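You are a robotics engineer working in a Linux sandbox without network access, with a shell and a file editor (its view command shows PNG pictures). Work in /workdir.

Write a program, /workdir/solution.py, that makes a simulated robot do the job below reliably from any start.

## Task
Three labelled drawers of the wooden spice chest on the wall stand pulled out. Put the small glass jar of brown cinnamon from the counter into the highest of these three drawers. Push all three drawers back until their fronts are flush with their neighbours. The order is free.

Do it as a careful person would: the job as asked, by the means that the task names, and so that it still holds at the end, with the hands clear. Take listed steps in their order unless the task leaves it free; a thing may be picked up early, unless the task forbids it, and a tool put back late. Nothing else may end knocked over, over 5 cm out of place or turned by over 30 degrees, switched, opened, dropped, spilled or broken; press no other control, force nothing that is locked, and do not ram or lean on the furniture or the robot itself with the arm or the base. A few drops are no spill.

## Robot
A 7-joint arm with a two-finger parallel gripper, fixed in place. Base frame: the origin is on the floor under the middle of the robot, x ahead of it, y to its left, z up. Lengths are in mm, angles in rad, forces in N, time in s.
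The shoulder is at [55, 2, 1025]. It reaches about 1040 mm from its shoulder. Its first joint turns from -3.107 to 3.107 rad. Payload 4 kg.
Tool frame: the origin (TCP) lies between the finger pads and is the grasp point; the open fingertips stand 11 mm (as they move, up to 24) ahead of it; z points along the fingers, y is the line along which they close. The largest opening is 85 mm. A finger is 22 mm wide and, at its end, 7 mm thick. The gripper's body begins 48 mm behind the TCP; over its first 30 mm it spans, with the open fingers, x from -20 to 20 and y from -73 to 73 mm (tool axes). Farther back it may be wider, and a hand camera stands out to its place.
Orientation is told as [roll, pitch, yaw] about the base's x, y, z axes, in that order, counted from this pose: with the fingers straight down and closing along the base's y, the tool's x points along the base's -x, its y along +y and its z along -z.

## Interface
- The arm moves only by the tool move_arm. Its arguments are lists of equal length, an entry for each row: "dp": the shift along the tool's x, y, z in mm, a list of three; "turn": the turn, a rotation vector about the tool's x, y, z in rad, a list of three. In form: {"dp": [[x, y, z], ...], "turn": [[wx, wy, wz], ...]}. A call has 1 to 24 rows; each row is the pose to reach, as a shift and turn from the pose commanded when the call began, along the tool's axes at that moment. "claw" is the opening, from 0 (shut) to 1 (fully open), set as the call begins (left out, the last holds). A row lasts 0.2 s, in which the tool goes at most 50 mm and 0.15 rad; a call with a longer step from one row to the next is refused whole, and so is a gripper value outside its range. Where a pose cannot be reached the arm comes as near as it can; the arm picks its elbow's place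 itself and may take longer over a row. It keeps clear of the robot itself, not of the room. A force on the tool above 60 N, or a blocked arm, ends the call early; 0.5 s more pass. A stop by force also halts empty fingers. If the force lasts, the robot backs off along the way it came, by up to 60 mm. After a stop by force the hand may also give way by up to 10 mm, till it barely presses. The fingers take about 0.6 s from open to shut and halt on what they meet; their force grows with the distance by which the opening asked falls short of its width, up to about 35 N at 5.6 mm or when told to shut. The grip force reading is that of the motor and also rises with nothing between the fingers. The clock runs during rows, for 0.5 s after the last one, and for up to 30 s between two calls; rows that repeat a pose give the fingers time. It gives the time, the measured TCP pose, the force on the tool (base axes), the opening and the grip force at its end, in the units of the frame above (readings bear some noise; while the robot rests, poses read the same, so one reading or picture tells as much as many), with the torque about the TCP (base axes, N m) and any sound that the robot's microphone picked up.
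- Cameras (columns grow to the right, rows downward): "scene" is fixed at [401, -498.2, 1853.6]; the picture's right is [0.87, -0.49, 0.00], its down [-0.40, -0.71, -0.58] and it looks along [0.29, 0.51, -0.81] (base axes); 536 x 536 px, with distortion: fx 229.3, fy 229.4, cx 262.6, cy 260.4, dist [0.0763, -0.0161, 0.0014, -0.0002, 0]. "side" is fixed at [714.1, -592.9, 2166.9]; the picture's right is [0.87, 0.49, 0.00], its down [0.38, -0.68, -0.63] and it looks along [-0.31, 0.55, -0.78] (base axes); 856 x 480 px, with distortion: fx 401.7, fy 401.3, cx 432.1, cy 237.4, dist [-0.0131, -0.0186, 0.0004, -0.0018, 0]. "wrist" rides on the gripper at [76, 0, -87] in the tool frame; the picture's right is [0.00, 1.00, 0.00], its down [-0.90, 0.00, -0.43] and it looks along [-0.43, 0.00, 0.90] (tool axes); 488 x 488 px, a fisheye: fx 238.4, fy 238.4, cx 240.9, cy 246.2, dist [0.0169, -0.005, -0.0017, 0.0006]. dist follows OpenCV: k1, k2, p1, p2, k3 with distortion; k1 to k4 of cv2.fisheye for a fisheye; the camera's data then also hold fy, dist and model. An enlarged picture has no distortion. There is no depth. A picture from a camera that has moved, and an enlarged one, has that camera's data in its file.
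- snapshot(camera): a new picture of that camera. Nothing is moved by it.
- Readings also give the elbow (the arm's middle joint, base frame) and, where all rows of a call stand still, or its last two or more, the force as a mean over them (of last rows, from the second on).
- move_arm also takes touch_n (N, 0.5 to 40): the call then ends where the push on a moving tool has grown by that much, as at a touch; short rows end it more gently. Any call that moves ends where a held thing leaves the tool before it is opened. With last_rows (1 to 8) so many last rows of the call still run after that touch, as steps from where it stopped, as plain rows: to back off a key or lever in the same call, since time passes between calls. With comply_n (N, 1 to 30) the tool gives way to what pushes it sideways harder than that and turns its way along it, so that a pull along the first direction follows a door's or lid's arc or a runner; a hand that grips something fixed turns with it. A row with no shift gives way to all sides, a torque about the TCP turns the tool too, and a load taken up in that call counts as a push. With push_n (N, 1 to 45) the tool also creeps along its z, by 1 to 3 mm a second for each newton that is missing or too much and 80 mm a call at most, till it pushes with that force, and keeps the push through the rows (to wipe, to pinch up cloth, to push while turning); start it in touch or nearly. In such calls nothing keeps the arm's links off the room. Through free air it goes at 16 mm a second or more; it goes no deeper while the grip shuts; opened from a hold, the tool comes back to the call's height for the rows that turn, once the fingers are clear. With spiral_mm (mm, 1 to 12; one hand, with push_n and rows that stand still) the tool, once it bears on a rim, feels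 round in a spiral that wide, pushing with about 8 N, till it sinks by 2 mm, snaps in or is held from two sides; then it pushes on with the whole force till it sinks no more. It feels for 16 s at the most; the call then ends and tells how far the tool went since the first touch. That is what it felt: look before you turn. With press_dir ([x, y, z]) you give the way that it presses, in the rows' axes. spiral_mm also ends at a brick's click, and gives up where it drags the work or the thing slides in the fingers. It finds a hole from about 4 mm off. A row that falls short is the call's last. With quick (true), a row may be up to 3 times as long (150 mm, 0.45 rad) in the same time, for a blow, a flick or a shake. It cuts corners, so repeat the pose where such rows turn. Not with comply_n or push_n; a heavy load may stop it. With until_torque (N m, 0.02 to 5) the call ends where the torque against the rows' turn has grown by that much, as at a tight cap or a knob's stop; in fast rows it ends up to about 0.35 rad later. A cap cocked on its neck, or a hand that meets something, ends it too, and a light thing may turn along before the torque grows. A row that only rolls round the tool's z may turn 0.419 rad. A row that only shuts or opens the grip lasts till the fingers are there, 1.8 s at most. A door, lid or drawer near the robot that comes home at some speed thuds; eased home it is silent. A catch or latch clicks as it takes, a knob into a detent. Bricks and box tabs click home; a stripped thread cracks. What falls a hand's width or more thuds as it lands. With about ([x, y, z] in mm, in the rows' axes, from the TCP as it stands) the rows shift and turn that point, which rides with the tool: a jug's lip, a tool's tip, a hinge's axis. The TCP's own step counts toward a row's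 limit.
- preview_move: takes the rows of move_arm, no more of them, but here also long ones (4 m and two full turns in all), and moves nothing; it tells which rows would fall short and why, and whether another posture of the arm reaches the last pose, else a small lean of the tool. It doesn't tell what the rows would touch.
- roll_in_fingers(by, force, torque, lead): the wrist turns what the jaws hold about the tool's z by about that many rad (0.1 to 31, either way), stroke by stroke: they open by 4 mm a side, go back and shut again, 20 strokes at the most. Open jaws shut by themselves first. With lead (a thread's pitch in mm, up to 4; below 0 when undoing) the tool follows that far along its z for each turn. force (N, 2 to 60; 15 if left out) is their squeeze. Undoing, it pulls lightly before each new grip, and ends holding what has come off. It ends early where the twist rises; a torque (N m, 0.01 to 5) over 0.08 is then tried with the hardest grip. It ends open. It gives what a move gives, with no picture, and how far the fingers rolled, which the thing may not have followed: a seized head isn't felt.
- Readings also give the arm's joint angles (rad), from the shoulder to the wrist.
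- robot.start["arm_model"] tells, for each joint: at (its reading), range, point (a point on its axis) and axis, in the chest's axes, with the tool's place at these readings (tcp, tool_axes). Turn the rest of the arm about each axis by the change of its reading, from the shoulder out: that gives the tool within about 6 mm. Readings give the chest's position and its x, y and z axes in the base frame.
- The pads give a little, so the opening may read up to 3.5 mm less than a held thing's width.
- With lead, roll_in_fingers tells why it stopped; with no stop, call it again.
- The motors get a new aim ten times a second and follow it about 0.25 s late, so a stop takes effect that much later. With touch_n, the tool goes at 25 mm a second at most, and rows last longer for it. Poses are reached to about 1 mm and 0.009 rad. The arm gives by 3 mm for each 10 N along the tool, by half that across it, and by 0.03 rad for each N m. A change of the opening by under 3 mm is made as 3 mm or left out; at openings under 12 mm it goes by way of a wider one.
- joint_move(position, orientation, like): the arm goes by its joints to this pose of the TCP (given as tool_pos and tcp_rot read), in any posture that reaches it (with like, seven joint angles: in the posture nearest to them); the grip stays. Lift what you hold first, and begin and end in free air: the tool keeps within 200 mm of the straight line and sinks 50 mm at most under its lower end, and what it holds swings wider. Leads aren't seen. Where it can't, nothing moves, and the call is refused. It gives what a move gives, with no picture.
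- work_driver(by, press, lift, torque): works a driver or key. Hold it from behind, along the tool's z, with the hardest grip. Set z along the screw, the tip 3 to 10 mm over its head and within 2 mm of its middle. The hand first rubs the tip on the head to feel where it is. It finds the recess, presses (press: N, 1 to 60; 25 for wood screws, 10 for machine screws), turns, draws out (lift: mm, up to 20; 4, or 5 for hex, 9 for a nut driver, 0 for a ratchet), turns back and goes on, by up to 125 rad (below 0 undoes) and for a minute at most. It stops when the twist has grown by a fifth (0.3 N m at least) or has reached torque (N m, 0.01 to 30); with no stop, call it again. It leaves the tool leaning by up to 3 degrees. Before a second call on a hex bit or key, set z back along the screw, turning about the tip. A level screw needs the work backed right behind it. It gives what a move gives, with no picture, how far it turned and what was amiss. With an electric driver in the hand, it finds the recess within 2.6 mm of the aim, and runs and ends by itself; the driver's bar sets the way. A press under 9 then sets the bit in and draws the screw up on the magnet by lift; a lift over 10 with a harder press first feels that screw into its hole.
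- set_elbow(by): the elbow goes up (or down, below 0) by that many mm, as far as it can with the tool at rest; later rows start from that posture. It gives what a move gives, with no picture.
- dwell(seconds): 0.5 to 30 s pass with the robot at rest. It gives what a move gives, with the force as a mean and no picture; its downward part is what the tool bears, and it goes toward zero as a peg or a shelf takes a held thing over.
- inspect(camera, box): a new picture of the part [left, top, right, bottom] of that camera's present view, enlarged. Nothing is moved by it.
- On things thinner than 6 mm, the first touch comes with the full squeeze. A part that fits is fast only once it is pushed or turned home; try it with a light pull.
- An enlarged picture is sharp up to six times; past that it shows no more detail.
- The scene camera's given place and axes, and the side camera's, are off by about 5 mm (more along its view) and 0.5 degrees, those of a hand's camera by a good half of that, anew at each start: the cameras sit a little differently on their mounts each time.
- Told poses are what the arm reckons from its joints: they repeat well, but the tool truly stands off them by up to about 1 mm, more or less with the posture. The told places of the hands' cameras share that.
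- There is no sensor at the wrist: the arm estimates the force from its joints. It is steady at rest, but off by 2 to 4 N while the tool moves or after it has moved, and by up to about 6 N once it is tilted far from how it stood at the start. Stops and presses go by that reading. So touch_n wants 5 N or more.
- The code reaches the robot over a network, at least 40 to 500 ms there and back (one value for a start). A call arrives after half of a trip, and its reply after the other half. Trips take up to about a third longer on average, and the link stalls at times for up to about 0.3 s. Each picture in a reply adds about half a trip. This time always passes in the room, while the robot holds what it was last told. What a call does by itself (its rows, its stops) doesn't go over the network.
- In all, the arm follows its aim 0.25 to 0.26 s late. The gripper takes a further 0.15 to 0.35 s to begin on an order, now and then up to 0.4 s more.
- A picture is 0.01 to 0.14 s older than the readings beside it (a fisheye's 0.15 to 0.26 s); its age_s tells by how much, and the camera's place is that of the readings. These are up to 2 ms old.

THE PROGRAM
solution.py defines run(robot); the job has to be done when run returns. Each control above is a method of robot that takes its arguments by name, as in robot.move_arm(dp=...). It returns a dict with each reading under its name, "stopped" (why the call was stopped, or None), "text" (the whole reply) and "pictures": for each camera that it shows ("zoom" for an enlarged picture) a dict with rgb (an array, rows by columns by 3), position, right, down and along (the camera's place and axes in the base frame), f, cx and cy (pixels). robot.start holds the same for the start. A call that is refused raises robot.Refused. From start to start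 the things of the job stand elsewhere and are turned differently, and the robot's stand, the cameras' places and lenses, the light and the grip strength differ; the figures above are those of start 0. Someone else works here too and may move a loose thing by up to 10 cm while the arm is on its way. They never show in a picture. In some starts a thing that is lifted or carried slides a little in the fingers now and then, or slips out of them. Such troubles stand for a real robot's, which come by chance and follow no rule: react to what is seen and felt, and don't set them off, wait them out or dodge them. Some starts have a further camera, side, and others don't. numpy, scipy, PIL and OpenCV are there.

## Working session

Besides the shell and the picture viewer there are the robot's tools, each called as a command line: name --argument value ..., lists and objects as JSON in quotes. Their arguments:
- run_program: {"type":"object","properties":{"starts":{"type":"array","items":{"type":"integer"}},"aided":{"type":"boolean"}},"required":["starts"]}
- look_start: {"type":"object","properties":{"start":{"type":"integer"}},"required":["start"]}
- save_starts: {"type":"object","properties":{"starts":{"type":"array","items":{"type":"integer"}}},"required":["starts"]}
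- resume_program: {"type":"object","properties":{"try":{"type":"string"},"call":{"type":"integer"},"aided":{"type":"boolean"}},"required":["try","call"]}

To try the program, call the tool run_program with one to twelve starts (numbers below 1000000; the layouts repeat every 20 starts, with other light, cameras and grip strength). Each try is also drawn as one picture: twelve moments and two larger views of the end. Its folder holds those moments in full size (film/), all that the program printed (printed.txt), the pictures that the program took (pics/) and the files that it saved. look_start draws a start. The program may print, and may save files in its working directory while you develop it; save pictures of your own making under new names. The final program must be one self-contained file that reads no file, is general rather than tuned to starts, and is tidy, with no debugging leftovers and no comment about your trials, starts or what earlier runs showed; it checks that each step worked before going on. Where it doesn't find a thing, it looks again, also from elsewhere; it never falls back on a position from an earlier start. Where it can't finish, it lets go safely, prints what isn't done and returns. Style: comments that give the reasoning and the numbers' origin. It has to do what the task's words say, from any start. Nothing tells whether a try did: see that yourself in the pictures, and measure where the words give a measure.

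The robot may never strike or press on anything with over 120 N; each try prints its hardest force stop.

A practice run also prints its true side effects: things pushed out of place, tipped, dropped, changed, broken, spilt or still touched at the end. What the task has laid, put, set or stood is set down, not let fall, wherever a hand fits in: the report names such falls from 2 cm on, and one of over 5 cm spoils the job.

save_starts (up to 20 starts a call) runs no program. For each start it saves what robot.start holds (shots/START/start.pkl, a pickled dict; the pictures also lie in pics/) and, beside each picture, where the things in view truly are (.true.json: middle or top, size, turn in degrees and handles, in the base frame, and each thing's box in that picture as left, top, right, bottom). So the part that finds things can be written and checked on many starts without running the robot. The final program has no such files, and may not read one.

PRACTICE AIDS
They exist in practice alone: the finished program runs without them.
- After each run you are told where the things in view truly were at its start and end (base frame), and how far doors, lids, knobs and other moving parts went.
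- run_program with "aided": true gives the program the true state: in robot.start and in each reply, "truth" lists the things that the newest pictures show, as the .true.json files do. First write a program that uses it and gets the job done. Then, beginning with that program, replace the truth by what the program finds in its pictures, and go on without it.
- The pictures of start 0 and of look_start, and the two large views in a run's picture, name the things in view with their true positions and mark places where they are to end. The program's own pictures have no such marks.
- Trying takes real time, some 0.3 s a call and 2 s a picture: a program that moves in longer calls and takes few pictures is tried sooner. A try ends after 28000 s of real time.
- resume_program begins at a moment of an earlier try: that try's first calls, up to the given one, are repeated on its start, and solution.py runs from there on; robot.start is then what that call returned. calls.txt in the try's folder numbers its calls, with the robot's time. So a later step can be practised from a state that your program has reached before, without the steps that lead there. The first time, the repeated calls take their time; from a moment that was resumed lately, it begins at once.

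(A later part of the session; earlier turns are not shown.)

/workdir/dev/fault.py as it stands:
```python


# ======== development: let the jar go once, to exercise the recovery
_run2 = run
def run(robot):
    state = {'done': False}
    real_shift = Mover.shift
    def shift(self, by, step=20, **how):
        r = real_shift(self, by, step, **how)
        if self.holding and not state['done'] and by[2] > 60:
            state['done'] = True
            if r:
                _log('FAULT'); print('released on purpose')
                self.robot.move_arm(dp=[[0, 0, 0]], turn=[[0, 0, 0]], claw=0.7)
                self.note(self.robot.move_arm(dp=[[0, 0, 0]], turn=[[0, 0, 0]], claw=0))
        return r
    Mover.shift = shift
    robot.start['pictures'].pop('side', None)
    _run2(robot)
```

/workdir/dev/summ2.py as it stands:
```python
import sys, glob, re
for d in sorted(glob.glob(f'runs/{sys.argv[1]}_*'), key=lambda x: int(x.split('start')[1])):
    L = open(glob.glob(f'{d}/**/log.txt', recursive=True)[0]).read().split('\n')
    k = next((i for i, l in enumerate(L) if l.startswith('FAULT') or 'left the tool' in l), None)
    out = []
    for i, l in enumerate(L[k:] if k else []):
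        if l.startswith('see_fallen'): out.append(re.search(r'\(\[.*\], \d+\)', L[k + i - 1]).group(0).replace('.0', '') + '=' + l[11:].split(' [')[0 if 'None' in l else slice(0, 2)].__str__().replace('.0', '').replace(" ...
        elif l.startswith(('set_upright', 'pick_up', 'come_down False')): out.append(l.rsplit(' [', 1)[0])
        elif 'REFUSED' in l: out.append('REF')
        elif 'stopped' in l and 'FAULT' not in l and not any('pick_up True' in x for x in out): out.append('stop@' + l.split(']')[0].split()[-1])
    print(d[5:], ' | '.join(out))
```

View /workdir/runs/025_start53009/film.png

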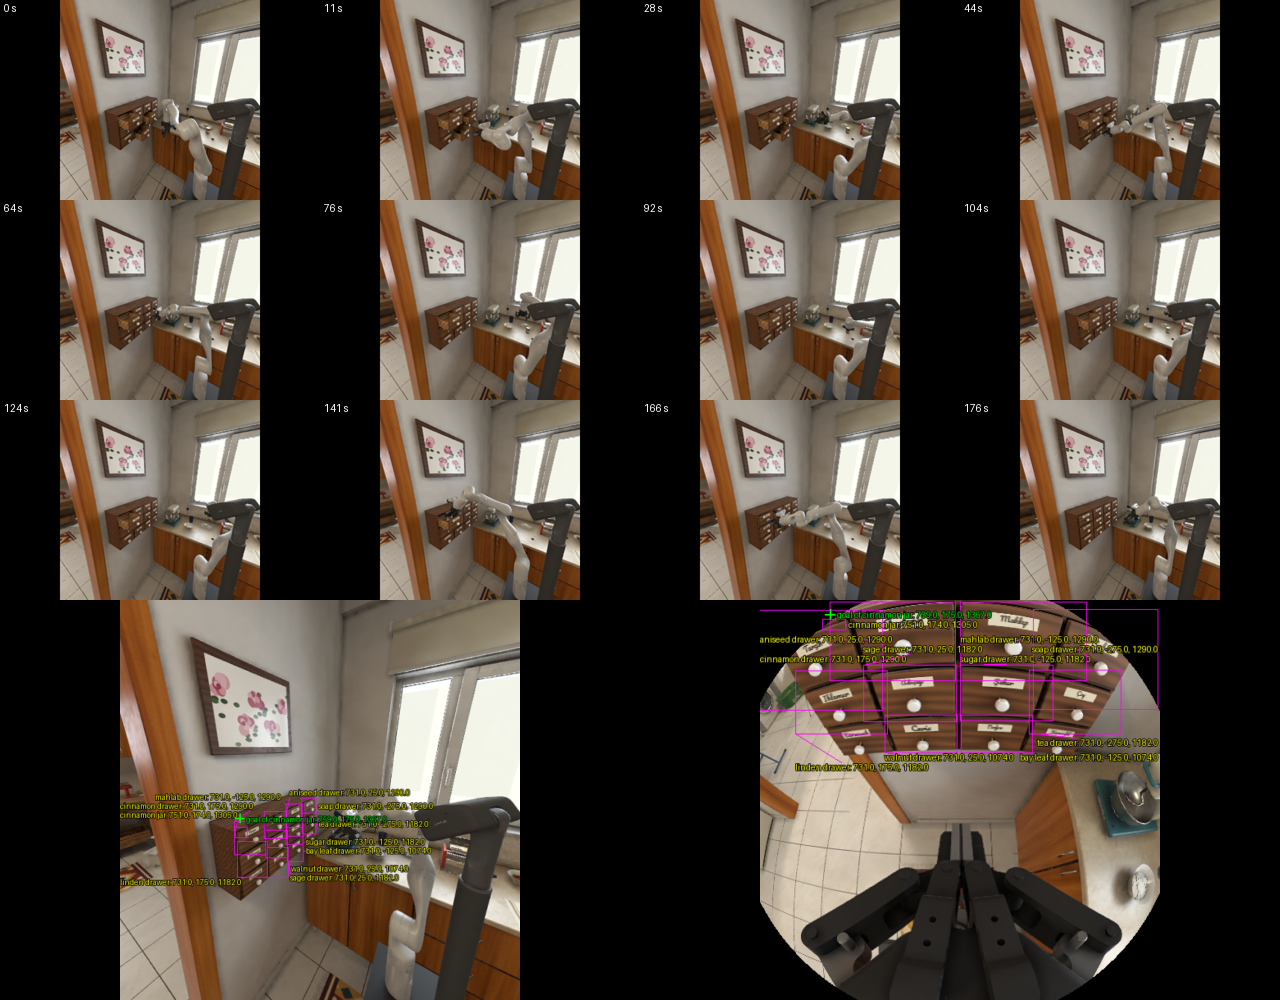

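```bash
cd /workdir && cat dev/good4.py dev/wrap.py dev/fault.py > solution.py && wc -l solution.py
```

```text
1258 solution.py
```

run_program --starts '[58,87,103]' --aided true

```text
start 58: the program ran to its end; ended at 593 s after 263 calls; force stops 0; side effects: none; picture: runs/026_start58/film.png
truly, at the start (base frame, mm): cinnamon jar middle [182.0, -621.0, 909.0], turned -147.0 degrees; cinnamon drawer middle [511.0, 75.0, 1290.0], slid to 120.0 (shut 0.0, open 125.0); sugar drawer middle [551.0, -225.0, 1182.0], slid to 80.0 (shut 0.0, open 125.0); walnut drawer middle [531.0, -75.0, 1074.0], slid to 100.0 (shut 0.0, open 125.0); linden drawer middle [631.0, 75.0, 1182.0], slid to 0.0 (shut 0.0, open 125.0); garlic drawer middle [631.0, 75.0, 1074.0], slid to 0.0 (shut 0.0, open 125.0); walnut middle [537.0, -34.0, 1062.0], turned -103.0 degrees; walnut middle [587.0, -38.0, 1062.0], turned -99.0 degrees; walnut middle [536.0, -90.0, 1062.0], turned -88.0 degrees; walnut middle [588.0, -89.0, 1062.0], turned -107.0 degrees; sage drawer middle [631.0, -75.0, 1182.0], slid to 0.0 (shut 0.0, open 125.0)
truly, at the end (base frame, mm): cinnamon jar middle [651.0, 74.0, 1305.0], turned -13.0 degrees; cinnamon drawer middle [631.0, 75.0, 1290.0], slid to -0.0 (shut 0.0, open 125.0); sugar drawer middle [631.0, -225.0, 1182.0], slid to -0.0 (shut 0.0, open 125.0); walnut drawer middle [631.0, -75.0, 1074.0], slid to -0.0 (shut 0.0, open 125.0); mahlab drawer middle [631.0, -225.0, 1290.0], slid to 0.0 (shut 0.0, open 125.0); aniseed drawer middle [631.0, -75.0, 1290.0], slid to 0.0 (shut 0.0, open 125.0); sage drawer middle [631.0, -75.0, 1182.0], slid to 0.0 (shut 0.0, open 125.0); sugar cube middle [636.0, -172.0, 1161.0], turned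 -102.0 degrees; sugar cube middle [634.0, -203.0, 1161.0], turned -84.0 degrees; soap drawer middle [631.0, -375.0, 1290.0], slid to 0.0 (shut 0.0, open 125.0); sugar cube middle [663.0, -202.0, 1161.0], turned -70.0 degrees; sugar cube middle [666.0, -174.0, 1161.0], turned -73.0 degrees
truly, parts that move: cinnamon drawer slides from 0 (shut) to 125 (open) mm: 120 at the start, -0 to 120 on the way, -0 at the end; sugar drawer slides from 0 (shut) to 125 (open) mm: 80 at the start, -0 to 80 on the way, -0 at the end; walnut drawer slides from 0 (shut) to 125 (open) mm: 100 at the start, -0 to 100 on the way, -0 at the end; linden drawer slides from 0 (shut) to 125 (open) mm: 0 at the start, 0 to 0 on the way, 0 at the end; garlic drawer slides from 0 (shut) to 125 (open) mm: 0 at the start, 0 to 0 on the way, 0 at the end; sage drawer slides from 0 (shut) to 125 (open) mm: 0 at the start, 0 to 0 on the way, 0 at the end; aniseed drawer slides from 0 (shut) to 125 (open) mm: 0 at the start, 0 to 0 on the way, 0 at the end; mahlab drawer slides from 0 (shut) to 125 (open) mm: 0 at the start, 0 to 0 on the way, 0 at the end
released on purpose
The jar stands in the highest drawer, and the three drawers are flush.

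start 87: the program ran to its end; ended at 609 s after 266 calls; force stops 0; side effects: flour bowl was pushed out of place; picture: runs/026_start87/film.png
truly, at the start (base frame, mm): cinnamon jar middle [704.0, -104.0, 909.0], turned 139.0 degrees; cinnamon drawer middle [450.0, 556.0, 1290.0], slid to 120.0 (shut 0.0, open 125.0); sugar drawer middle [690.0, 372.0, 1182.0], slid to 80.0 (shut 0.0, open 125.0); walnut drawer middle [570.0, 464.0, 1074.0], slid to 100.0 (shut 0.0, open 125.0)
truly, at the end (base frame, mm): cinnamon jar middle [687.0, -216.0, 891.0], turned 161.0 degrees; cinnamon drawer middle [450.0, 556.0, 1290.0], slid to 120.0 (shut 0.0, open 125.0); sugar drawer middle [747.0, 428.0, 1182.0], slid to -0.0 (shut 0.0, open 125.0); walnut drawer middle [641.0, 534.0, 1074.0], slid to -0.0 (shut 0.0, open 125.0); chestnut middle [537.0, -410.0, 877.0], turned 135.0 degrees; flour bowl middle [765.0, -249.0, 894.0], turned 100.0 degrees
truly, parts that move: cinnamon drawer slides from 0 (shut) to 125 (open) mm: 120 at the start, 120 to 120 on the way, 120 at the end; sugar drawer slides from 0 (shut) to 125 (open) mm: 80 at the start, -0 to 80 on the way, -0 at the end; walnut drawer slides from 0 (shut) to 125 (open) mm: 100 at the start, -0 to 100 on the way, -0 at the end; aniseed drawer slides from 0 (shut) to 125 (open) mm: 0 at the start, 0 to 0 on the way, 0 at the end; sage drawer slides from 0 (shut) to 125 (open) mm: 0 at the start, 0 to 0 on the way, 0 at the end; mahlab drawer slides from 0 (shut) to 125 (open) mm: 0 at the start, 0 to 0 on the way, 0 at the end; linden drawer slides from 0 (shut) to 125 (open) mm: 0 at the start, 0 to 0 on the way, 0 at the end; soap drawer slides from 0 (shut) to 125 (open) mm: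 0 at the start, 0 to 0 on the way, 0 at the end
released on purpose
Stopped: did not find the jar on the counter. Not done: put the jar into the highest drawer; shut that drawer.

start 103: the program ran to its end; ended at 317 s after 180 calls; force stops 0; side effects: none; picture: runs/026_start103/film.png
truly, at the start (base frame, mm): cinnamon jar middle [21.0, -613.0, 909.0], turned -66.0 degrees; cinnamon drawer middle [461.0, 125.0, 1290.0], slid to 120.0 (shut 0.0, open 125.0); sugar drawer middle [501.0, -175.0, 1182.0], slid to 80.0 (shut 0.0, open 125.0); walnut drawer middle [481.0, -25.0, 1074.0], slid to 100.0 (shut 0.0, open 125.0); sugar cube middle [504.0, -153.0, 1161.0], turned -84.0 degrees; tea drawer middle [581.0, -325.0, 1182.0], slid to -0.0 (shut 0.0, open 125.0); clove drawer middle [581.0, -325.0, 1074.0], slid to 0.0 (shut 0.0, open 125.0); sugar cube middle [506.0, -122.0, 1161.0], turned -102.0 degrees; sugar cube middle [536.0, -124.0, 1161.0], turned -73.0 degrees; bay leaf drawer middle [581.0, -175.0, 1074.0], slid to 0.0 (shut 0.0, open 125.0); soap drawer middle [581.0, -325.0, 1290.0], slid to 0.0 (shut 0.0, open 125.0); mahlab drawer middle [581.0, -175.0, 1290.0], slid to 0.0 (shut 0.0, open 125.0); walnut middle [486.0, -40.0, 1062.0], turned -88.0 degrees; walnut middle [538.0, -39.0, 1062.0], turned -107.0 degrees; walnut middle [487.0, 16.0, 1062.0], turned -103.0 degrees; sage drawer middle [581.0, -25.0, 1182.0], slid to 0.0 (shut 0.0, open 125.0)
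truly, at the end (base frame, mm): cinnamon jar middle [608.0, 126.0, 1305.0], turned -65.0 degrees; cinnamon drawer middle [581.0, 125.0, 1290.0], slid to -0.0 (shut 0.0, open 125.0); sugar drawer middle [581.0, -175.0, 1182.0], slid to -0.0 (shut 0.0, open 125.0); walnut drawer middle [581.0, -25.0, 1074.0], slid to -0.0 (shut 0.0, open 125.0); mahlab drawer middle [581.0, -175.0, 1290.0], slid to 0.0 (shut 0.0, open 125.0); aniseed drawer middle [581.0, -25.0, 1290.0], slid to 0.0 (shut 0.0, open 125.0); sage drawer middle [581.0, -25.0, 1182.0], slid to 0.0 (shut 0.0, open 125.0); sugar cube middle [586.0, -122.0, 1161.0], turned -102.0 degrees; sugar cube middle [584.0, -153.0, 1161.0], turned -84.0 degrees; soap drawer middle [581.0, -325.0, 1290.0], slid to 0.0 (shut 0.0, open 125.0); sugar cube middle [616.0, -124.0, 1161.0], turned -73.0 degrees
truly, parts that move: cinnamon drawer slides from 0 (shut) to 125 (open) mm: 120 at the start, -0 to 120 on the way, -0 at the end; sugar drawer slides from 0 (shut) to 125 (open) mm: 80 at the start, -0 to 80 on the way, -0 at the end; walnut drawer slides from 0 (shut) to 125 (open) mm: 100 at the start, -0 to 100 on the way, -0 at the end; tea drawer slides from 0 (shut) to 125 (open) mm: -0 at the start, -0 to -0 on the way, -0 at the end; clove drawer slides from 0 (shut) to 125 (open) mm: 0 at the start, 0 to 0 on the way, 0 at the end; bay leaf drawer slides from 0 (shut) to 125 (open) mm: 0 at the start, 0 to 0 on the way, 0 at the end; soap drawer slides from 0 (shut) to 125 (open) mm: 0 at the start, 0 to 0 on the way, 0 at the end; mahlab drawer slides from 0 (shut) to 125 (open) mm: 0 at the start, 0 to 0 on the way, 0 at the end
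released on purpose
The jar stands in the highest drawer, and the three drawers are flush.
```

```bash
cd /workdir && cp dev/good4.py solution.py && python dev/summ2.py 026 | sed 's/np.float32(0)//g; s/, 0)\]//g; s/ 951\. //g; s/, 89[12]\], 90)/]/g' | cut -c1-1900; f=runs/026_start87/log.txt; k=$(grep -n FAULT $f | cut -d: -f1); tail -n +$k $f | grep "move_arm\|set_upright\|go_to_best" | sed 's/ q \[.*//; s/: the force.*//' | sed -n 5,42p | cut -c1-120
```

```text
026_start58 ([121, -691]=[([[158, -683],, 75, -692]] | ([121, -691]=[([[159, -679],, 78, -701]] | stop@899.1 | set_upright [ 180.3 -619.8 ] | ([185, -631]=[([[203, -671],, 165, -596]] | ([185, -631]=[([[201, -668],, 167, -591]] | stop@921. | set_upright [ 180.8 -620.2 ] | come_down False | pick_up False | stop@1000. | ([176, -640]=[([[206, -621],, 130, -655]] | ([176, -640]=[([[208, -615],, 140, -665]] | stop@896.7 | set_upright [ 236.5 -604.2 ] | ([242, -615]=[([[262, -656],, 223, -581]] | ([242, -615]=[([[260, -652],, 221, -577]] | stop@921.3 | set_upright [ 236.2 -604.6 ] | stop@991.7 | pick_up True
026_start87 ([712, -236]=[([[706, -200],, 723, -283]] | ([712, -236]=[([[706, -196],, 723, -279]] | stop@909.3 | set_upright [ 727.  -246.6 ] | ([706, -239]=[([[711, -199],, 703, -282]] | ([706, -239]=[([[705, -199],, 705, -283]] | set_upright [ 708.7 -247.9 ] | ([711, -237]=[([[719, -198],, 706, -281]] | ([711, -237]=[([[711, -196],, 707, -280]] | set_upright [ 708.7 -247.5 ] | ([704, -234]=[([[705, -194],, 705, -278]] | ([704, -234]=[([[707, -194],, 698, -277]] | set_upright [ 706.8 -243.4 ] | ([707, -230]=(None, 0) | set_upright None | ([707, -230]=[([[713, -190],, 705, -274]] | ([707, -230]=[([[714, -190],, 700, -273]] | set_upright [ 705.6 -242.1 ] | ([703, -229]=(None, 0) | set_upright None | ([703, -229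]=[([[713, -190],, 696, -272]] | ([703, -229]=[([[711, -190],, 694, -272]] | set_upright [ 708.7 -239.7 ] | ([705, -226]=(None, 0) | set_upright None | ([705, -226]=[([[718, -185],, 696, -266]] | ([705, -226]=[([[714, -187],, 692, -268]] | set_upright [ 707.1 -236.8 ] | ([706, -222]=(None, 0) | set_upright None | ([706, -222]=[([[714, -181],, 696, -263]] | ([706, -222]=[([[716, -183],, 694, -265]] | set_upright [ 705.7 -234.6 ] | ([697, -219]=(None, 0) | set_upright None | ([697, -219]=[([[710, -179],, 688, -260]] | ([697, -219]=[([[710, -179],, 684, -259]] | stop@905.1 | set_upright [ 696.5 -231.4 ] | ([687, -216]=(None, 0) | set_upright None | ([687, -216]=(None, 0) | set_upright None
026_start103 ([67, -631]=[([[38, -608],, 100, -664]] | ([67, -631]=[([[32, -608],, 98, -660]] | stop@897.3 | set_upright [  18.6 -612.  ] | ([16, -623]=[([[4, -665],, 21, -583]] | ([16, -623]=[([[6, -663],, 23, -581]] | stop@920. | set_upright [  19.3 -612.6 ] | stop@968.7 | pick_up False | pick_up True
go_to_best (array([ 0.7, -0.2, -0.7]), 77) [0.4]
go_to_best (array([ 0.3, -0.1, -0.9]), 86) [0.2]
go_to_best (array([ 0.7, -0.2, -0.7]), 73) [0.1]
go_to_best (array([ 0. , -0.2, -1. ]), 63) [2.3]
   move_arm 144.1 [ 681.9 -235.2 1012.3] F [-1.1 -0.1  1. ] w 76.4  
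   move_arm 149.6 [ 716.9 -247.3  911.9] F [ 0.3 -0.3  5. ] w 76.8  
   move_arm 151.0 [ 720.  -246.4  909.3] F [0.6 0.6 1.5] w 76.4 stopped in row 3
   move_arm 152.0 [ 720.1 -246.9  910.7] F [ 1.  -0.1  0.8] w 76.8  
   move_arm 157.7 [ 724.3 -245.4  928.3] F [ 5.5 -0.4 20.5] w 43.6  
   move_arm 160.9 [ 727.  -246.6  943.3] F [-0.5 -0.3  0. ] w 76.0  
   move_arm 164.0 [ 605.3 -208.4 1073.2] F [-0.7 -2.6 -0.1] w 76.0  
set_upright [ 727.  -246.6  951. ] [3.8]
go_to_best (array([ 0.7, -0.2, -0.7]), 80) [0.1]
go_to_best (array([ 0.3, -0.1, -0.9]), 89) [0.2]
go_to_best (array([ 0.7, -0.2, -0.7]), 83) [0.1]
go_to_best (array([ 0.3,  0.2, -0.9]), 56) [2.0]
   move_arm 192.3 [ 669.8 -237.3 1018.9] F [ 0.  -0.4 -0.8] w 76.0  
   move_arm 197.8 [ 705.  -251.1  916.3] F [ 1.1  0.7 -0.3] w 76.0  
   move_arm 199.1 [ 705.  -250.6  904.1] F [-0.1 -1.2  0.4] w 76.0  
   move_arm 204.8 [ 708.6 -248.2  909.6] F [1.8 1.6 1.9] w 56.4  
   move_arm 206.8 [ 708.7 -247.9  909.5] F [ 0.  -0.3 -0.7] w 76.4  
   move_arm 210.2 [ 605.3 -212.  1110.3] F [-1.1  0.3 -0.1] w 76.4  
set_upright [ 708.7 -247.9  951. ] [3.3]
go_to_best (array([ 0.7, -0.3, -0.7]), 83) [0.1]
go_to_best (array([ 0.3, -0.1, -0.9]), 90) [0.2]
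go_to_best (array([ 0.7, -0.2, -0.7]), 83) [0.1]
go_to_best (array([-0. , -0.5, -0.9]), 65) [2.0]
   move_arm 240.2 [ 673.8 -234.6 1012.3] F [-0.2  0.8  2. ] w 76.4  
   move_arm 245.7 [ 707.7 -247.7  909.9] F [-1.7  0.7  1.6] w 76.4  
   move_arm 247.0 [ 710.8 -246.7  900.1] F [0.9 1.  7.2] w 77.2  
   move_arm 252.7 [ 713.4 -246.1  907.6] F [-0.2  0.2 13.8] w 58.8  
   move_arm 254.0 [ 708.7 -247.5  895.6] F [-0.5 -1.6  2. ] w 76.0  
   move_arm 257.5 [ 604.5 -209.1 1106.4] F [-1.  -0.9  1. ] w 76.0  
set_upright [ 708.7 -247.5  951. ] [3.2]
go_to_best (array([ 0.7, -0.3, -0.7]), 83) [0.1]
go_to_best (array([ 0.3, -0.1, -0.9]), 89) [0.2]
go_to_best (array([ 0.7, -0.2, -0.7]), 84) [0.1]
go_to_best (array([ 0.3, -0.2, -0.9]), 57) [2.1]
```

```bash
cd /workdir && cmp solution.py dev/good4.py && cmp solution.py dev/main.py && wc -l solution.py && ls && ls dev && sed -n 1,330p solution.py
```

```text
1187 solution.py
dev
pics
runs
shots
solution.py
start0
a.png
arm.py
b.png
c.png
col.py
d.png
dbg.png
f1.txt
f2.txt
f3.txt
fake.py
fake2.py
fake3.py
fake3.txt
fault.py
good1.py
good2.py
good3.py
good4.py
k1.py
lying1.png
lying2.png
lying3.png
m1.py
m2.py
m3.py
m4.py
m5.py
main.py
main_before_bank.py
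main_masked.py
obs.pkl
p_aided.py
p_motion.py
rec.pkl
s7.png
sc.png
scenes0.png
scenes1.png
scenes2.png
scenes3.png
show_lying.py
slides.py
summ.py
summ2.py
t1.py
t_ba.py
t_blob.py
t_c5.py
t_coarse.py
t_coarse2.py
t_coarse3.py
t_coarse4.py
t_coarse5.py
t_dims.py
t_fallen.py
t_fallen2.py
t_fallen3.py
t_fallen4.py
t_knob.py
t_knob2.py
t_lid.py
t_off.py
t_path.py
t_r0.py
t_r1.py
t_r2.py
util.py
v1.py
wrap.py
"""Put the cinnamon jar into the highest open drawer and push the three open drawers shut.

The fixed cameras place the chest roughly. The wrist camera then measures it by its knobs,
which also tells which drawers stand out and how that camera sits on its mount. The two lower
drawers are shut first, to make room for the arm. The jar is then taken from the counter and
stood in the highest drawer, which is shut last. A jar that slides in the fingers is put down and
taken anew; one that has fallen over is stood up first. Lengths are in mm, angles in rad, forces in N.
"""
import copy
from itertools import product

import cv2
import numpy as np
from scipy.optimize import least_squares
from scipy.spatial.transform import Rotation as Rot

UP = np.array([0.0, 0.0, 1.0])
DEG = np.pi / 180

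# The furniture, as measured in calibrated pictures. Chest axes: the origin is the middle of the
# top left knob when its drawer is shut; x goes into the wall, y to the left, z up.
COLUMN, ROW = 150.0, 108.0
DRAWERS = list(product(range(4), range(3)))  # (column, row), counted from the top left
KNOB_HEIGHT, KNOB_RADIUS, KNOB_FACE = 1296.0, 13.0, -5.0
CASE_LOW, CASE_HIGH = np.array([19.0, -526, -266]), np.array([193.0, 77, 73])
CASE_MIDDLE = np.array([0, -1.5 * COLUMN, -ROW])
TRAVEL = 125.0  # a drawer's whole stroke
FRONT_OUTER, FRONT_INNER, FRONT_TOP, FRONT_BOTTOM = 21.0, 33.0, 60.0, -42.0
SIDE_OUTER, SIDE_INNER, SIDE_TOP, DRAWER_FLOOR = 70.0, 61.0, 42.0, -33.0
COUNTER_HEIGHT, COUNTER_EDGE = 867.0, -600.0  # it runs along x, to the right of the chest
CLUTTER = 150.0  # what stands on the counter is lower than this, but for the mixer by the wall
MIXER = [(-200, -1500, -1300), (200, -645, -96)]

# The jar, measured likewise and by the fingers.
JAR_HEIGHT, JAR_RADIUS, LID_RADIUS = 84.0, 25.0, 21.1
LID_HEIGHT = COUNTER_HEIGHT + JAR_HEIGHT
FALLEN_HEIGHT = COUNTER_HEIGHT + JAR_RADIUS  # of its axis when it lies on its side

# The arm cannot point straight down at the height of the top drawer, and a flatter hand would
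# meet the drawer's front, so the jar is held at 45 degrees. The grip is just deep enough for
# the pads to bear on the glass under the lid, which keeps the hand high in the drawer.
GRIP_TILT, GRIP_DEPTH = 45 * DEG, 18.0
JAR_AXIS = np.array([np.sin(GRIP_TILT), 0, -np.cos(GRIP_TILT)])  # in tool axes
HANG = JAR_HEIGHT - GRIP_DEPTH  # from the TCP down to the jar's foot
OPEN = 76.0  # 13 mm a side round the jar, and no wider, for the sake of its neighbours
EMPTY = 30.0  # an opening under this is narrower than any part of the jar
FLUSH = 3.0  # about twice the error with which a knob's depth is measured

# The robot, from its description and its pictures. Links: (from joint, to joint, share of the
# way, radius). Gripper and camera: (x, y, z, radius) in tool axes. Boxes: mast, head, stand.
REACH = 1040.0
CAMERA = np.array([76.0, 0, -87])
FINGERS_DOWN = np.diag([-1.0, 1.0, -1.0])
LINK_BALLS = ([(1, 3, t, 60) for t in np.linspace(0.35, 1, 7)]
              + [(3, 5, t, 58) for t in np.linspace(0.14, 1, 7)]
              + [(5, 6, t, 46) for t in (0.25, 0.5, 0.75, 1)])
BODY_BALLS = [(0, 0, -160, 41), (0, 0, -128, 41), (0, 22, -92, 24), (0, -22, -92, 24),
              (0, 0, -65, 23), (81, 0, -102, 24), (55, 0, -118, 16), (-44, 0, -100, 20),
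              (-44, 0, -114, 20), (58, 30, -155, 27), (58, 0, -155, 27), (58, -30, -155, 27)]
OWN_BOXES = [[(-80, 140, 700), (-25, 198, 1520)], [(-95, 60, 1495), (56, 270, 1610)],
             [(-80, -150, 0), (160, 200, 900)]]


class Trouble(Exception):
    """A step could not be done; the text says why."""


class Slipped(Exception):
    """The jar has left the fingers before they were opened."""


# ---------------------------------------------------------------- geometry

def unit(v):
    return v / np.linalg.norm(v, axis=-1, keepdims=True)


def ramp(value, none, full):
    return np.clip((value - none) / (full - none), 0, 1)


def circle(n):
    angle = np.arange(n) * 2 * np.pi / n
    return np.c_[np.cos(angle), np.sin(angle)]


def grid(*values):
    """All combinations of the values, with the coordinates along the last axis."""
    return np.stack(np.meshgrid(*values, indexing='ij'), -1).astype(float)


def level(heading):
    return np.array([np.cos(heading), np.sin(heading), 0.0])


def turn_z(angle):
    return Rot.from_rotvec(UP * angle).as_matrix()


def to_base(pose, points):
    """Points in chest axes, for a chest at pose (x, y, z, heading)."""
    return pose[:3] + points @ turn_z(pose[3]).T


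def aim(heading, tilt):
    """Tool axes: fingers `tilt` off straight down toward `heading`, closing level, camera on top."""
    z = level(heading) * np.sin(tilt) - UP * np.cos(tilt)
    y = level(heading - np.pi / 2)
    return np.stack([np.cross(y, z), y, z], 1)


def between(a, b, step_mm, step_rad):
    """Poses along the straight way from pose a (left out) to pose b."""
    turn = Rot.from_matrix(a[1].T @ b[1]).as_rotvec()
    n = int(max(np.linalg.norm(b[0] - a[0]) / step_mm, np.linalg.norm(turn) / step_rad)) + 1
    return [(a[0] + (b[0] - a[0]) * k / n, a[1] @ Rot.from_rotvec(turn * k / n).as_matrix())
            for k in range(1, n + 1)]


def box_distance(points, boxes):
    """Signed distance from each point to the nearest of the boxes [low corner, high corner]."""
    best = np.full(points.shape[:-1], np.inf)
    x, y, z = np.moveaxis(points, -1, 0).astype(np.float32, order='C')
    for low, high in np.asarray(boxes, np.float32):
        d = [np.maximum(low[k] - v, v - high[k]) for k, v in enumerate((x, y, z))]
        outside = np.sqrt(sum(np.maximum(v, 0) ** 2 for v in d))
        inside = np.minimum(np.maximum(np.maximum(d[0], d[1]), d[2]), 0)
        best = np.minimum(best, outside + inside)
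    return best


def hand_balls(opening, tips=True, jar=False):
    """Balls that cover the hand; without the tips where those are meant to touch."""
    finger = [(opening / 2 + 10, -32, 18), (opening / 4 + 36, -54, 20), (opening / 8 + 46, -76, 21)]
    if tips:
        finger += [(opening / 2 + 5, 12, 14), (opening / 2 + 7, -8, 14)]
    balls = BODY_BALLS + [(0, side * y, z, r) for side in (1, -1) for y, z, r in finger]
    if jar:
        balls += [(*(-JAR_AXIS * down), JAR_RADIUS + 4) for down in (0, HANG - 40, HANG - 14)]
    return np.array(balls, float)


# ---------------------------------------------------------------- moving

class Arm:
    """Kinematics from robot.start["arm_model"]; the methods work on many postures at once."""

    def __init__(self, start):
        model = start['arm_model']
        self.at = np.array(model['at'])
        self.range = np.array(model['range'])
        self.point = np.array(model['point']) + start['chest position']
        self.axis = unit(np.array(model['axis']))
        self.tcp = np.array(model['tcp']) + start['chest position']
        self.tool = Rot.from_matrix(np.array(model['tool_axes']).T).as_matrix()
        self.shoulder = np.array([*self.point[0, :2], self.point[1, 2]])
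        self.upper, self.fore, self.hand = (
            np.linalg.norm(a - b) for a, b in
            [self.point[[1, 3]], self.point[[3, 5]], (self.point[5], self.tcp)])

    def forward(self, q):
        """Joint points, joint axes, TCP and tool axes."""
        q = np.atleast_2d(q) - self.at
        R, shift = np.tile(np.eye(3), (len(q), 1, 1)), np.zeros((len(q), 3))
        points, axes = [], []
        for point, axis, angle in zip(self.point, self.axis, q.T[:, :, None, None]):
            points.append(R @ point + shift)
            axes.append(R @ axis)
            K = np.cross(np.eye(3), axis)
            R = R @ (np.eye(3) + np.sin(angle) * K + (1 - np.cos(angle)) * (K @ K))
            shift = points[-1] - R @ point
        return np.stack(points, 1), np.stack(axes, 1), R @ self.tcp + shift, R @ self.tool

    def follow(self, q, pos, R):
        """The least change of the joints that reaches a pose, which is how move_arm goes."""
        q = np.array(q, float)
        for _ in range(6):
            points, axes, tcp, tool = self.forward(q)
            miss = np.c_[(pos - tcp) / self.hand,
                         Rot.from_matrix(R @ tool.transpose(0, 2, 1)).as_rotvec()]
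            reached = np.abs(miss).max(1) < 1e-3
            if reached.all():
                break
            J = np.concatenate([np.cross(axes, tcp[:, None] - points) / self.hand, axes], 2)
            step = (J @ np.linalg.solve(J.transpose(0, 2, 1) @ J + 1e-4 * np.eye(6),
                                        miss[..., None]))[..., 0]
            q += step / np.maximum(1, np.abs(step).max(1, keepdims=True) / 0.4)
        return q, reached

    def postures(self, pos, R):
        """First guesses for a pose: the elbow all round its circle, shoulder and wrist both ways."""
        to_wrist = pos - R[:, 2] * self.hand - self.shoulder
        span = np.linalg.norm(to_wrist)
        along = (self.upper ** 2 - self.fore ** 2 + span ** 2) / (2 * span)
        if abs(along) >= self.upper:
            return np.zeros((0, 7))
        n = to_wrist / span
        side = unit(np.cross(UP, n) + 1e-6)
        upper = along * n + np.sqrt(self.upper ** 2 - along ** 2) * (
            circle(24) @ [np.cross(n, side), side])
        found = []
        for flip in (1, -1):
            q1 = np.arctan2(flip * upper[:, 1], flip * upper[:, 0])
            q2 = flip * np.arccos(upper[:, 2] / self.upper)
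            turned = Rot.from_euler('ZY', np.c_[q1, q2])
            fore = unit(turned.inv().apply(to_wrist - upper))
            q3, q4 = -np.arctan2(fore[:, 1], fore[:, 0]), np.arccos(fore[:, 2])
            turned = turned * Rot.from_euler('ZY', np.c_[-q3, q4])
            M = turned.inv().as_matrix() @ R @ np.diag([-1.0, -1.0, 1.0])
            for bend in (1, -1):
                q5 = -np.arctan2(bend * M[:, 1, 2], bend * M[:, 0, 2])
                q6 = bend * np.arccos(np.clip(M[:, 2, 2], -1, 1))
                q7 = -np.arctan2(bend * M[:, 2, 1], -bend * M[:, 2, 0])
                found.append(np.c_[q1, q2, q3, q4, q5, q6, q7])
        q = np.concatenate(found)
        return q[self.slack(q) > 0.05]

    def slack(self, q):
        """How far the nearest joint is from its end."""
        return np.minimum(q - self.range[:, 0], self.range[:, 1] - q).min(-1)

    def balls(self, q, hand):
        """Centres and radii of balls that cover the links and, after them, the hand."""
        points, _, tcp, tool = self.forward(q)
        centres = [points[:, a] * (1 - t) + points[:, b] * t for a, b, t, _ in LINK_BALLS]
        in_hand = tcp[:, None] + hand[:, :3] @ tool.transpose(0, 2, 1)
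        return (np.concatenate([np.stack(centres, 1), in_hand], 1),
                np.r_[[ball[3] for ball in LINK_BALLS], hand[:, 3]])

    def gaps(self, q, hand, room, own=0):
        """Where the balls are, and how far each is from the room and (plus `own`) from the robot."""
        centres, radii = self.balls(q, hand)
        return centres, np.minimum(room(centres), box_distance(centres, OWN_BOXES) + own) - radii


class Mover:
    """Plans and makes the moves, since the robot does not keep clear of the room by itself.

    A `room` is a function that gives the distance of points to the furniture.
    """

    def __init__(self, robot):
        self.robot, self.arm = robot, Arm(robot.start)
        self.random = np.random.default_rng(0)
        self.holding = False
        self.note(robot.start)

    def note(self, reply):
        self.q = np.array(reply['joint angles'])
        self.pos = np.array(reply['tool_pos'])
        self.axes = Rot.from_euler('xyz', reply['tcp_rot']).as_matrix() @ FINGERS_DOWN
        self.opening = reply['grip_width']
        self.stopped = reply['stopped']
        if self.holding and self.opening < EMPTY:
            self.holding = False
            raise Slipped

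    def hand(self):
        return hand_balls(self.opening, jar=self.holding)

    def gap(self, room):
        return self.arm.gaps(self.q, self.hand(), room)[1].min()

    def lean(self, q):
        """0 in postures that keep a held jar upright, 1 where it would lie level."""
        return 1 - (self.arm.forward(q)[3] @ JAR_AXIS)[:, 2] if self.holding else np.zeros(len(q))

    def rate(self, options, hand, room, least, from_here=False):
        """Rate ways to do a piece of work. Options are (cost, poses), all with as many poses.

        Each is followed through from every first posture. Those that keep `least` clear come
        back as (cost, posture, poses); room and joint travel to spare lower the cost.
        """
        seeds = [self.q[None] if from_here else self.arm.postures(*poses[0]) for _, poses in options]
        which = np.repeat(np.arange(len(options)), [len(s) for s in seeds])
        q, first = np.concatenate(seeds), None
        gap = link_gap = slack = np.full(len(q), np.inf)
        for k in range(len(options[0][1])):
            if not len(q):
                return []
            pos, R = (np.array([poses[k][part] for _, poses in options])[which] for part in (0, 1))
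            q, reached = self.arm.follow(q, pos, R)
            first = q if first is None else first
            gaps = self.arm.gaps(q, hand, room)[1]
            gap = np.minimum(gap, gaps.min(1))
            link_gap = np.minimum(link_gap, gaps[:, :len(LINK_BALLS)].min(1))
            slack = np.minimum(slack, self.arm.slack(q))
            keep = reached & (gap > least) & (slack > 0.1)
            q, first, which, gap, link_gap, slack = (
                v[keep] for v in (q, first, which, gap, link_gap, slack))
        spare = (0.6 * np.sqrt(np.clip(gap + 3, 0, 35)) + np.minimum(link_gap, 50) / 25
                 + 4 * np.minimum(slack, 0.5))
        return [(options[i][0] - gain, posture, options[i][1])
                for i, gain, posture in zip(which, spare, first)]

    def route(self, goal, room):
        """A short, clear way in joint space: two via postures, improved by random search."""
        hand = self.hand()
        own = 15  # the robot guards its own body, and its elbow has to pass close under its head
        end_centres, end_gaps = self.arm.gaps(np.array([self.q, goal]), hand, room, own)
        length = np.linalg.norm(goal - self.q)

        def judge(vias, samples):
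            ends = [np.tile(q, (len(vias), 1, 1)) for q in (self.q, goal)]
            knots = np.concatenate([ends[0], vias, ends[1]], 1)
            q = np.linspace(knots[:, :-1], knots[:, 1:], samples, axis=2).reshape(-1, 7)
            centres, gaps = self.arm.gaps(q, hand, room, own)
            # 18 mm are asked for; less near an end of the way that is itself tighter.
            away = np.linalg.norm(centres[:, None] - end_centres, axis=-1)
            wanted = np.minimum((end_gaps - 3 + 0.1 * away).min(1), 18)
            short = np.maximum(wanted - gaps, 0).reshape(len(vias), -1).max(1)
            tight = (ramp(gaps.min(1), 35, 0) ** 2).reshape(len(vias), -1).mean(1)
            cost = (np.linalg.norm(np.diff(knots, axis=1), axis=2).sum(1)
                    + 0.5 * short + 3 * (short > 0) + 8 * tight
                    + 20 * self.lean(q).reshape(len(vias), -1).max(1))
            return cost, short

        few = 4 + int(np.abs(goal - self.q).max() / 0.25)
        best = np.linspace(self.q, goal, 4)[None, 1:3]
        (cost,), (short,) = judge(best, 5 * few)
        if short == 0 and cost < length + 1.5:
            return [goal]
        for spread in (0.6, 0.4, 0.3, 0.2, 0.15, 0.1, 0.05) * 4:
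            noise = self.random.normal(0, spread, (60, 3, 7)) * (self.random.random((60, 1, 7)) < 0.6)
            vias = np.clip(best + noise[:, :1] + 0.5 * noise[:, 1:],
                           self.arm.range[:, 0] + 0.1, self.arm.range[:, 1] - 0.1)
            # Coarse samples could skip a corner, so they only shortlist for fine ones.
            vias = vias[np.argsort(judge(vias, few)[0])[:4]]
            costs, shorts = judge(vias, 5 * few)
            k = np.argmin(costs)
```

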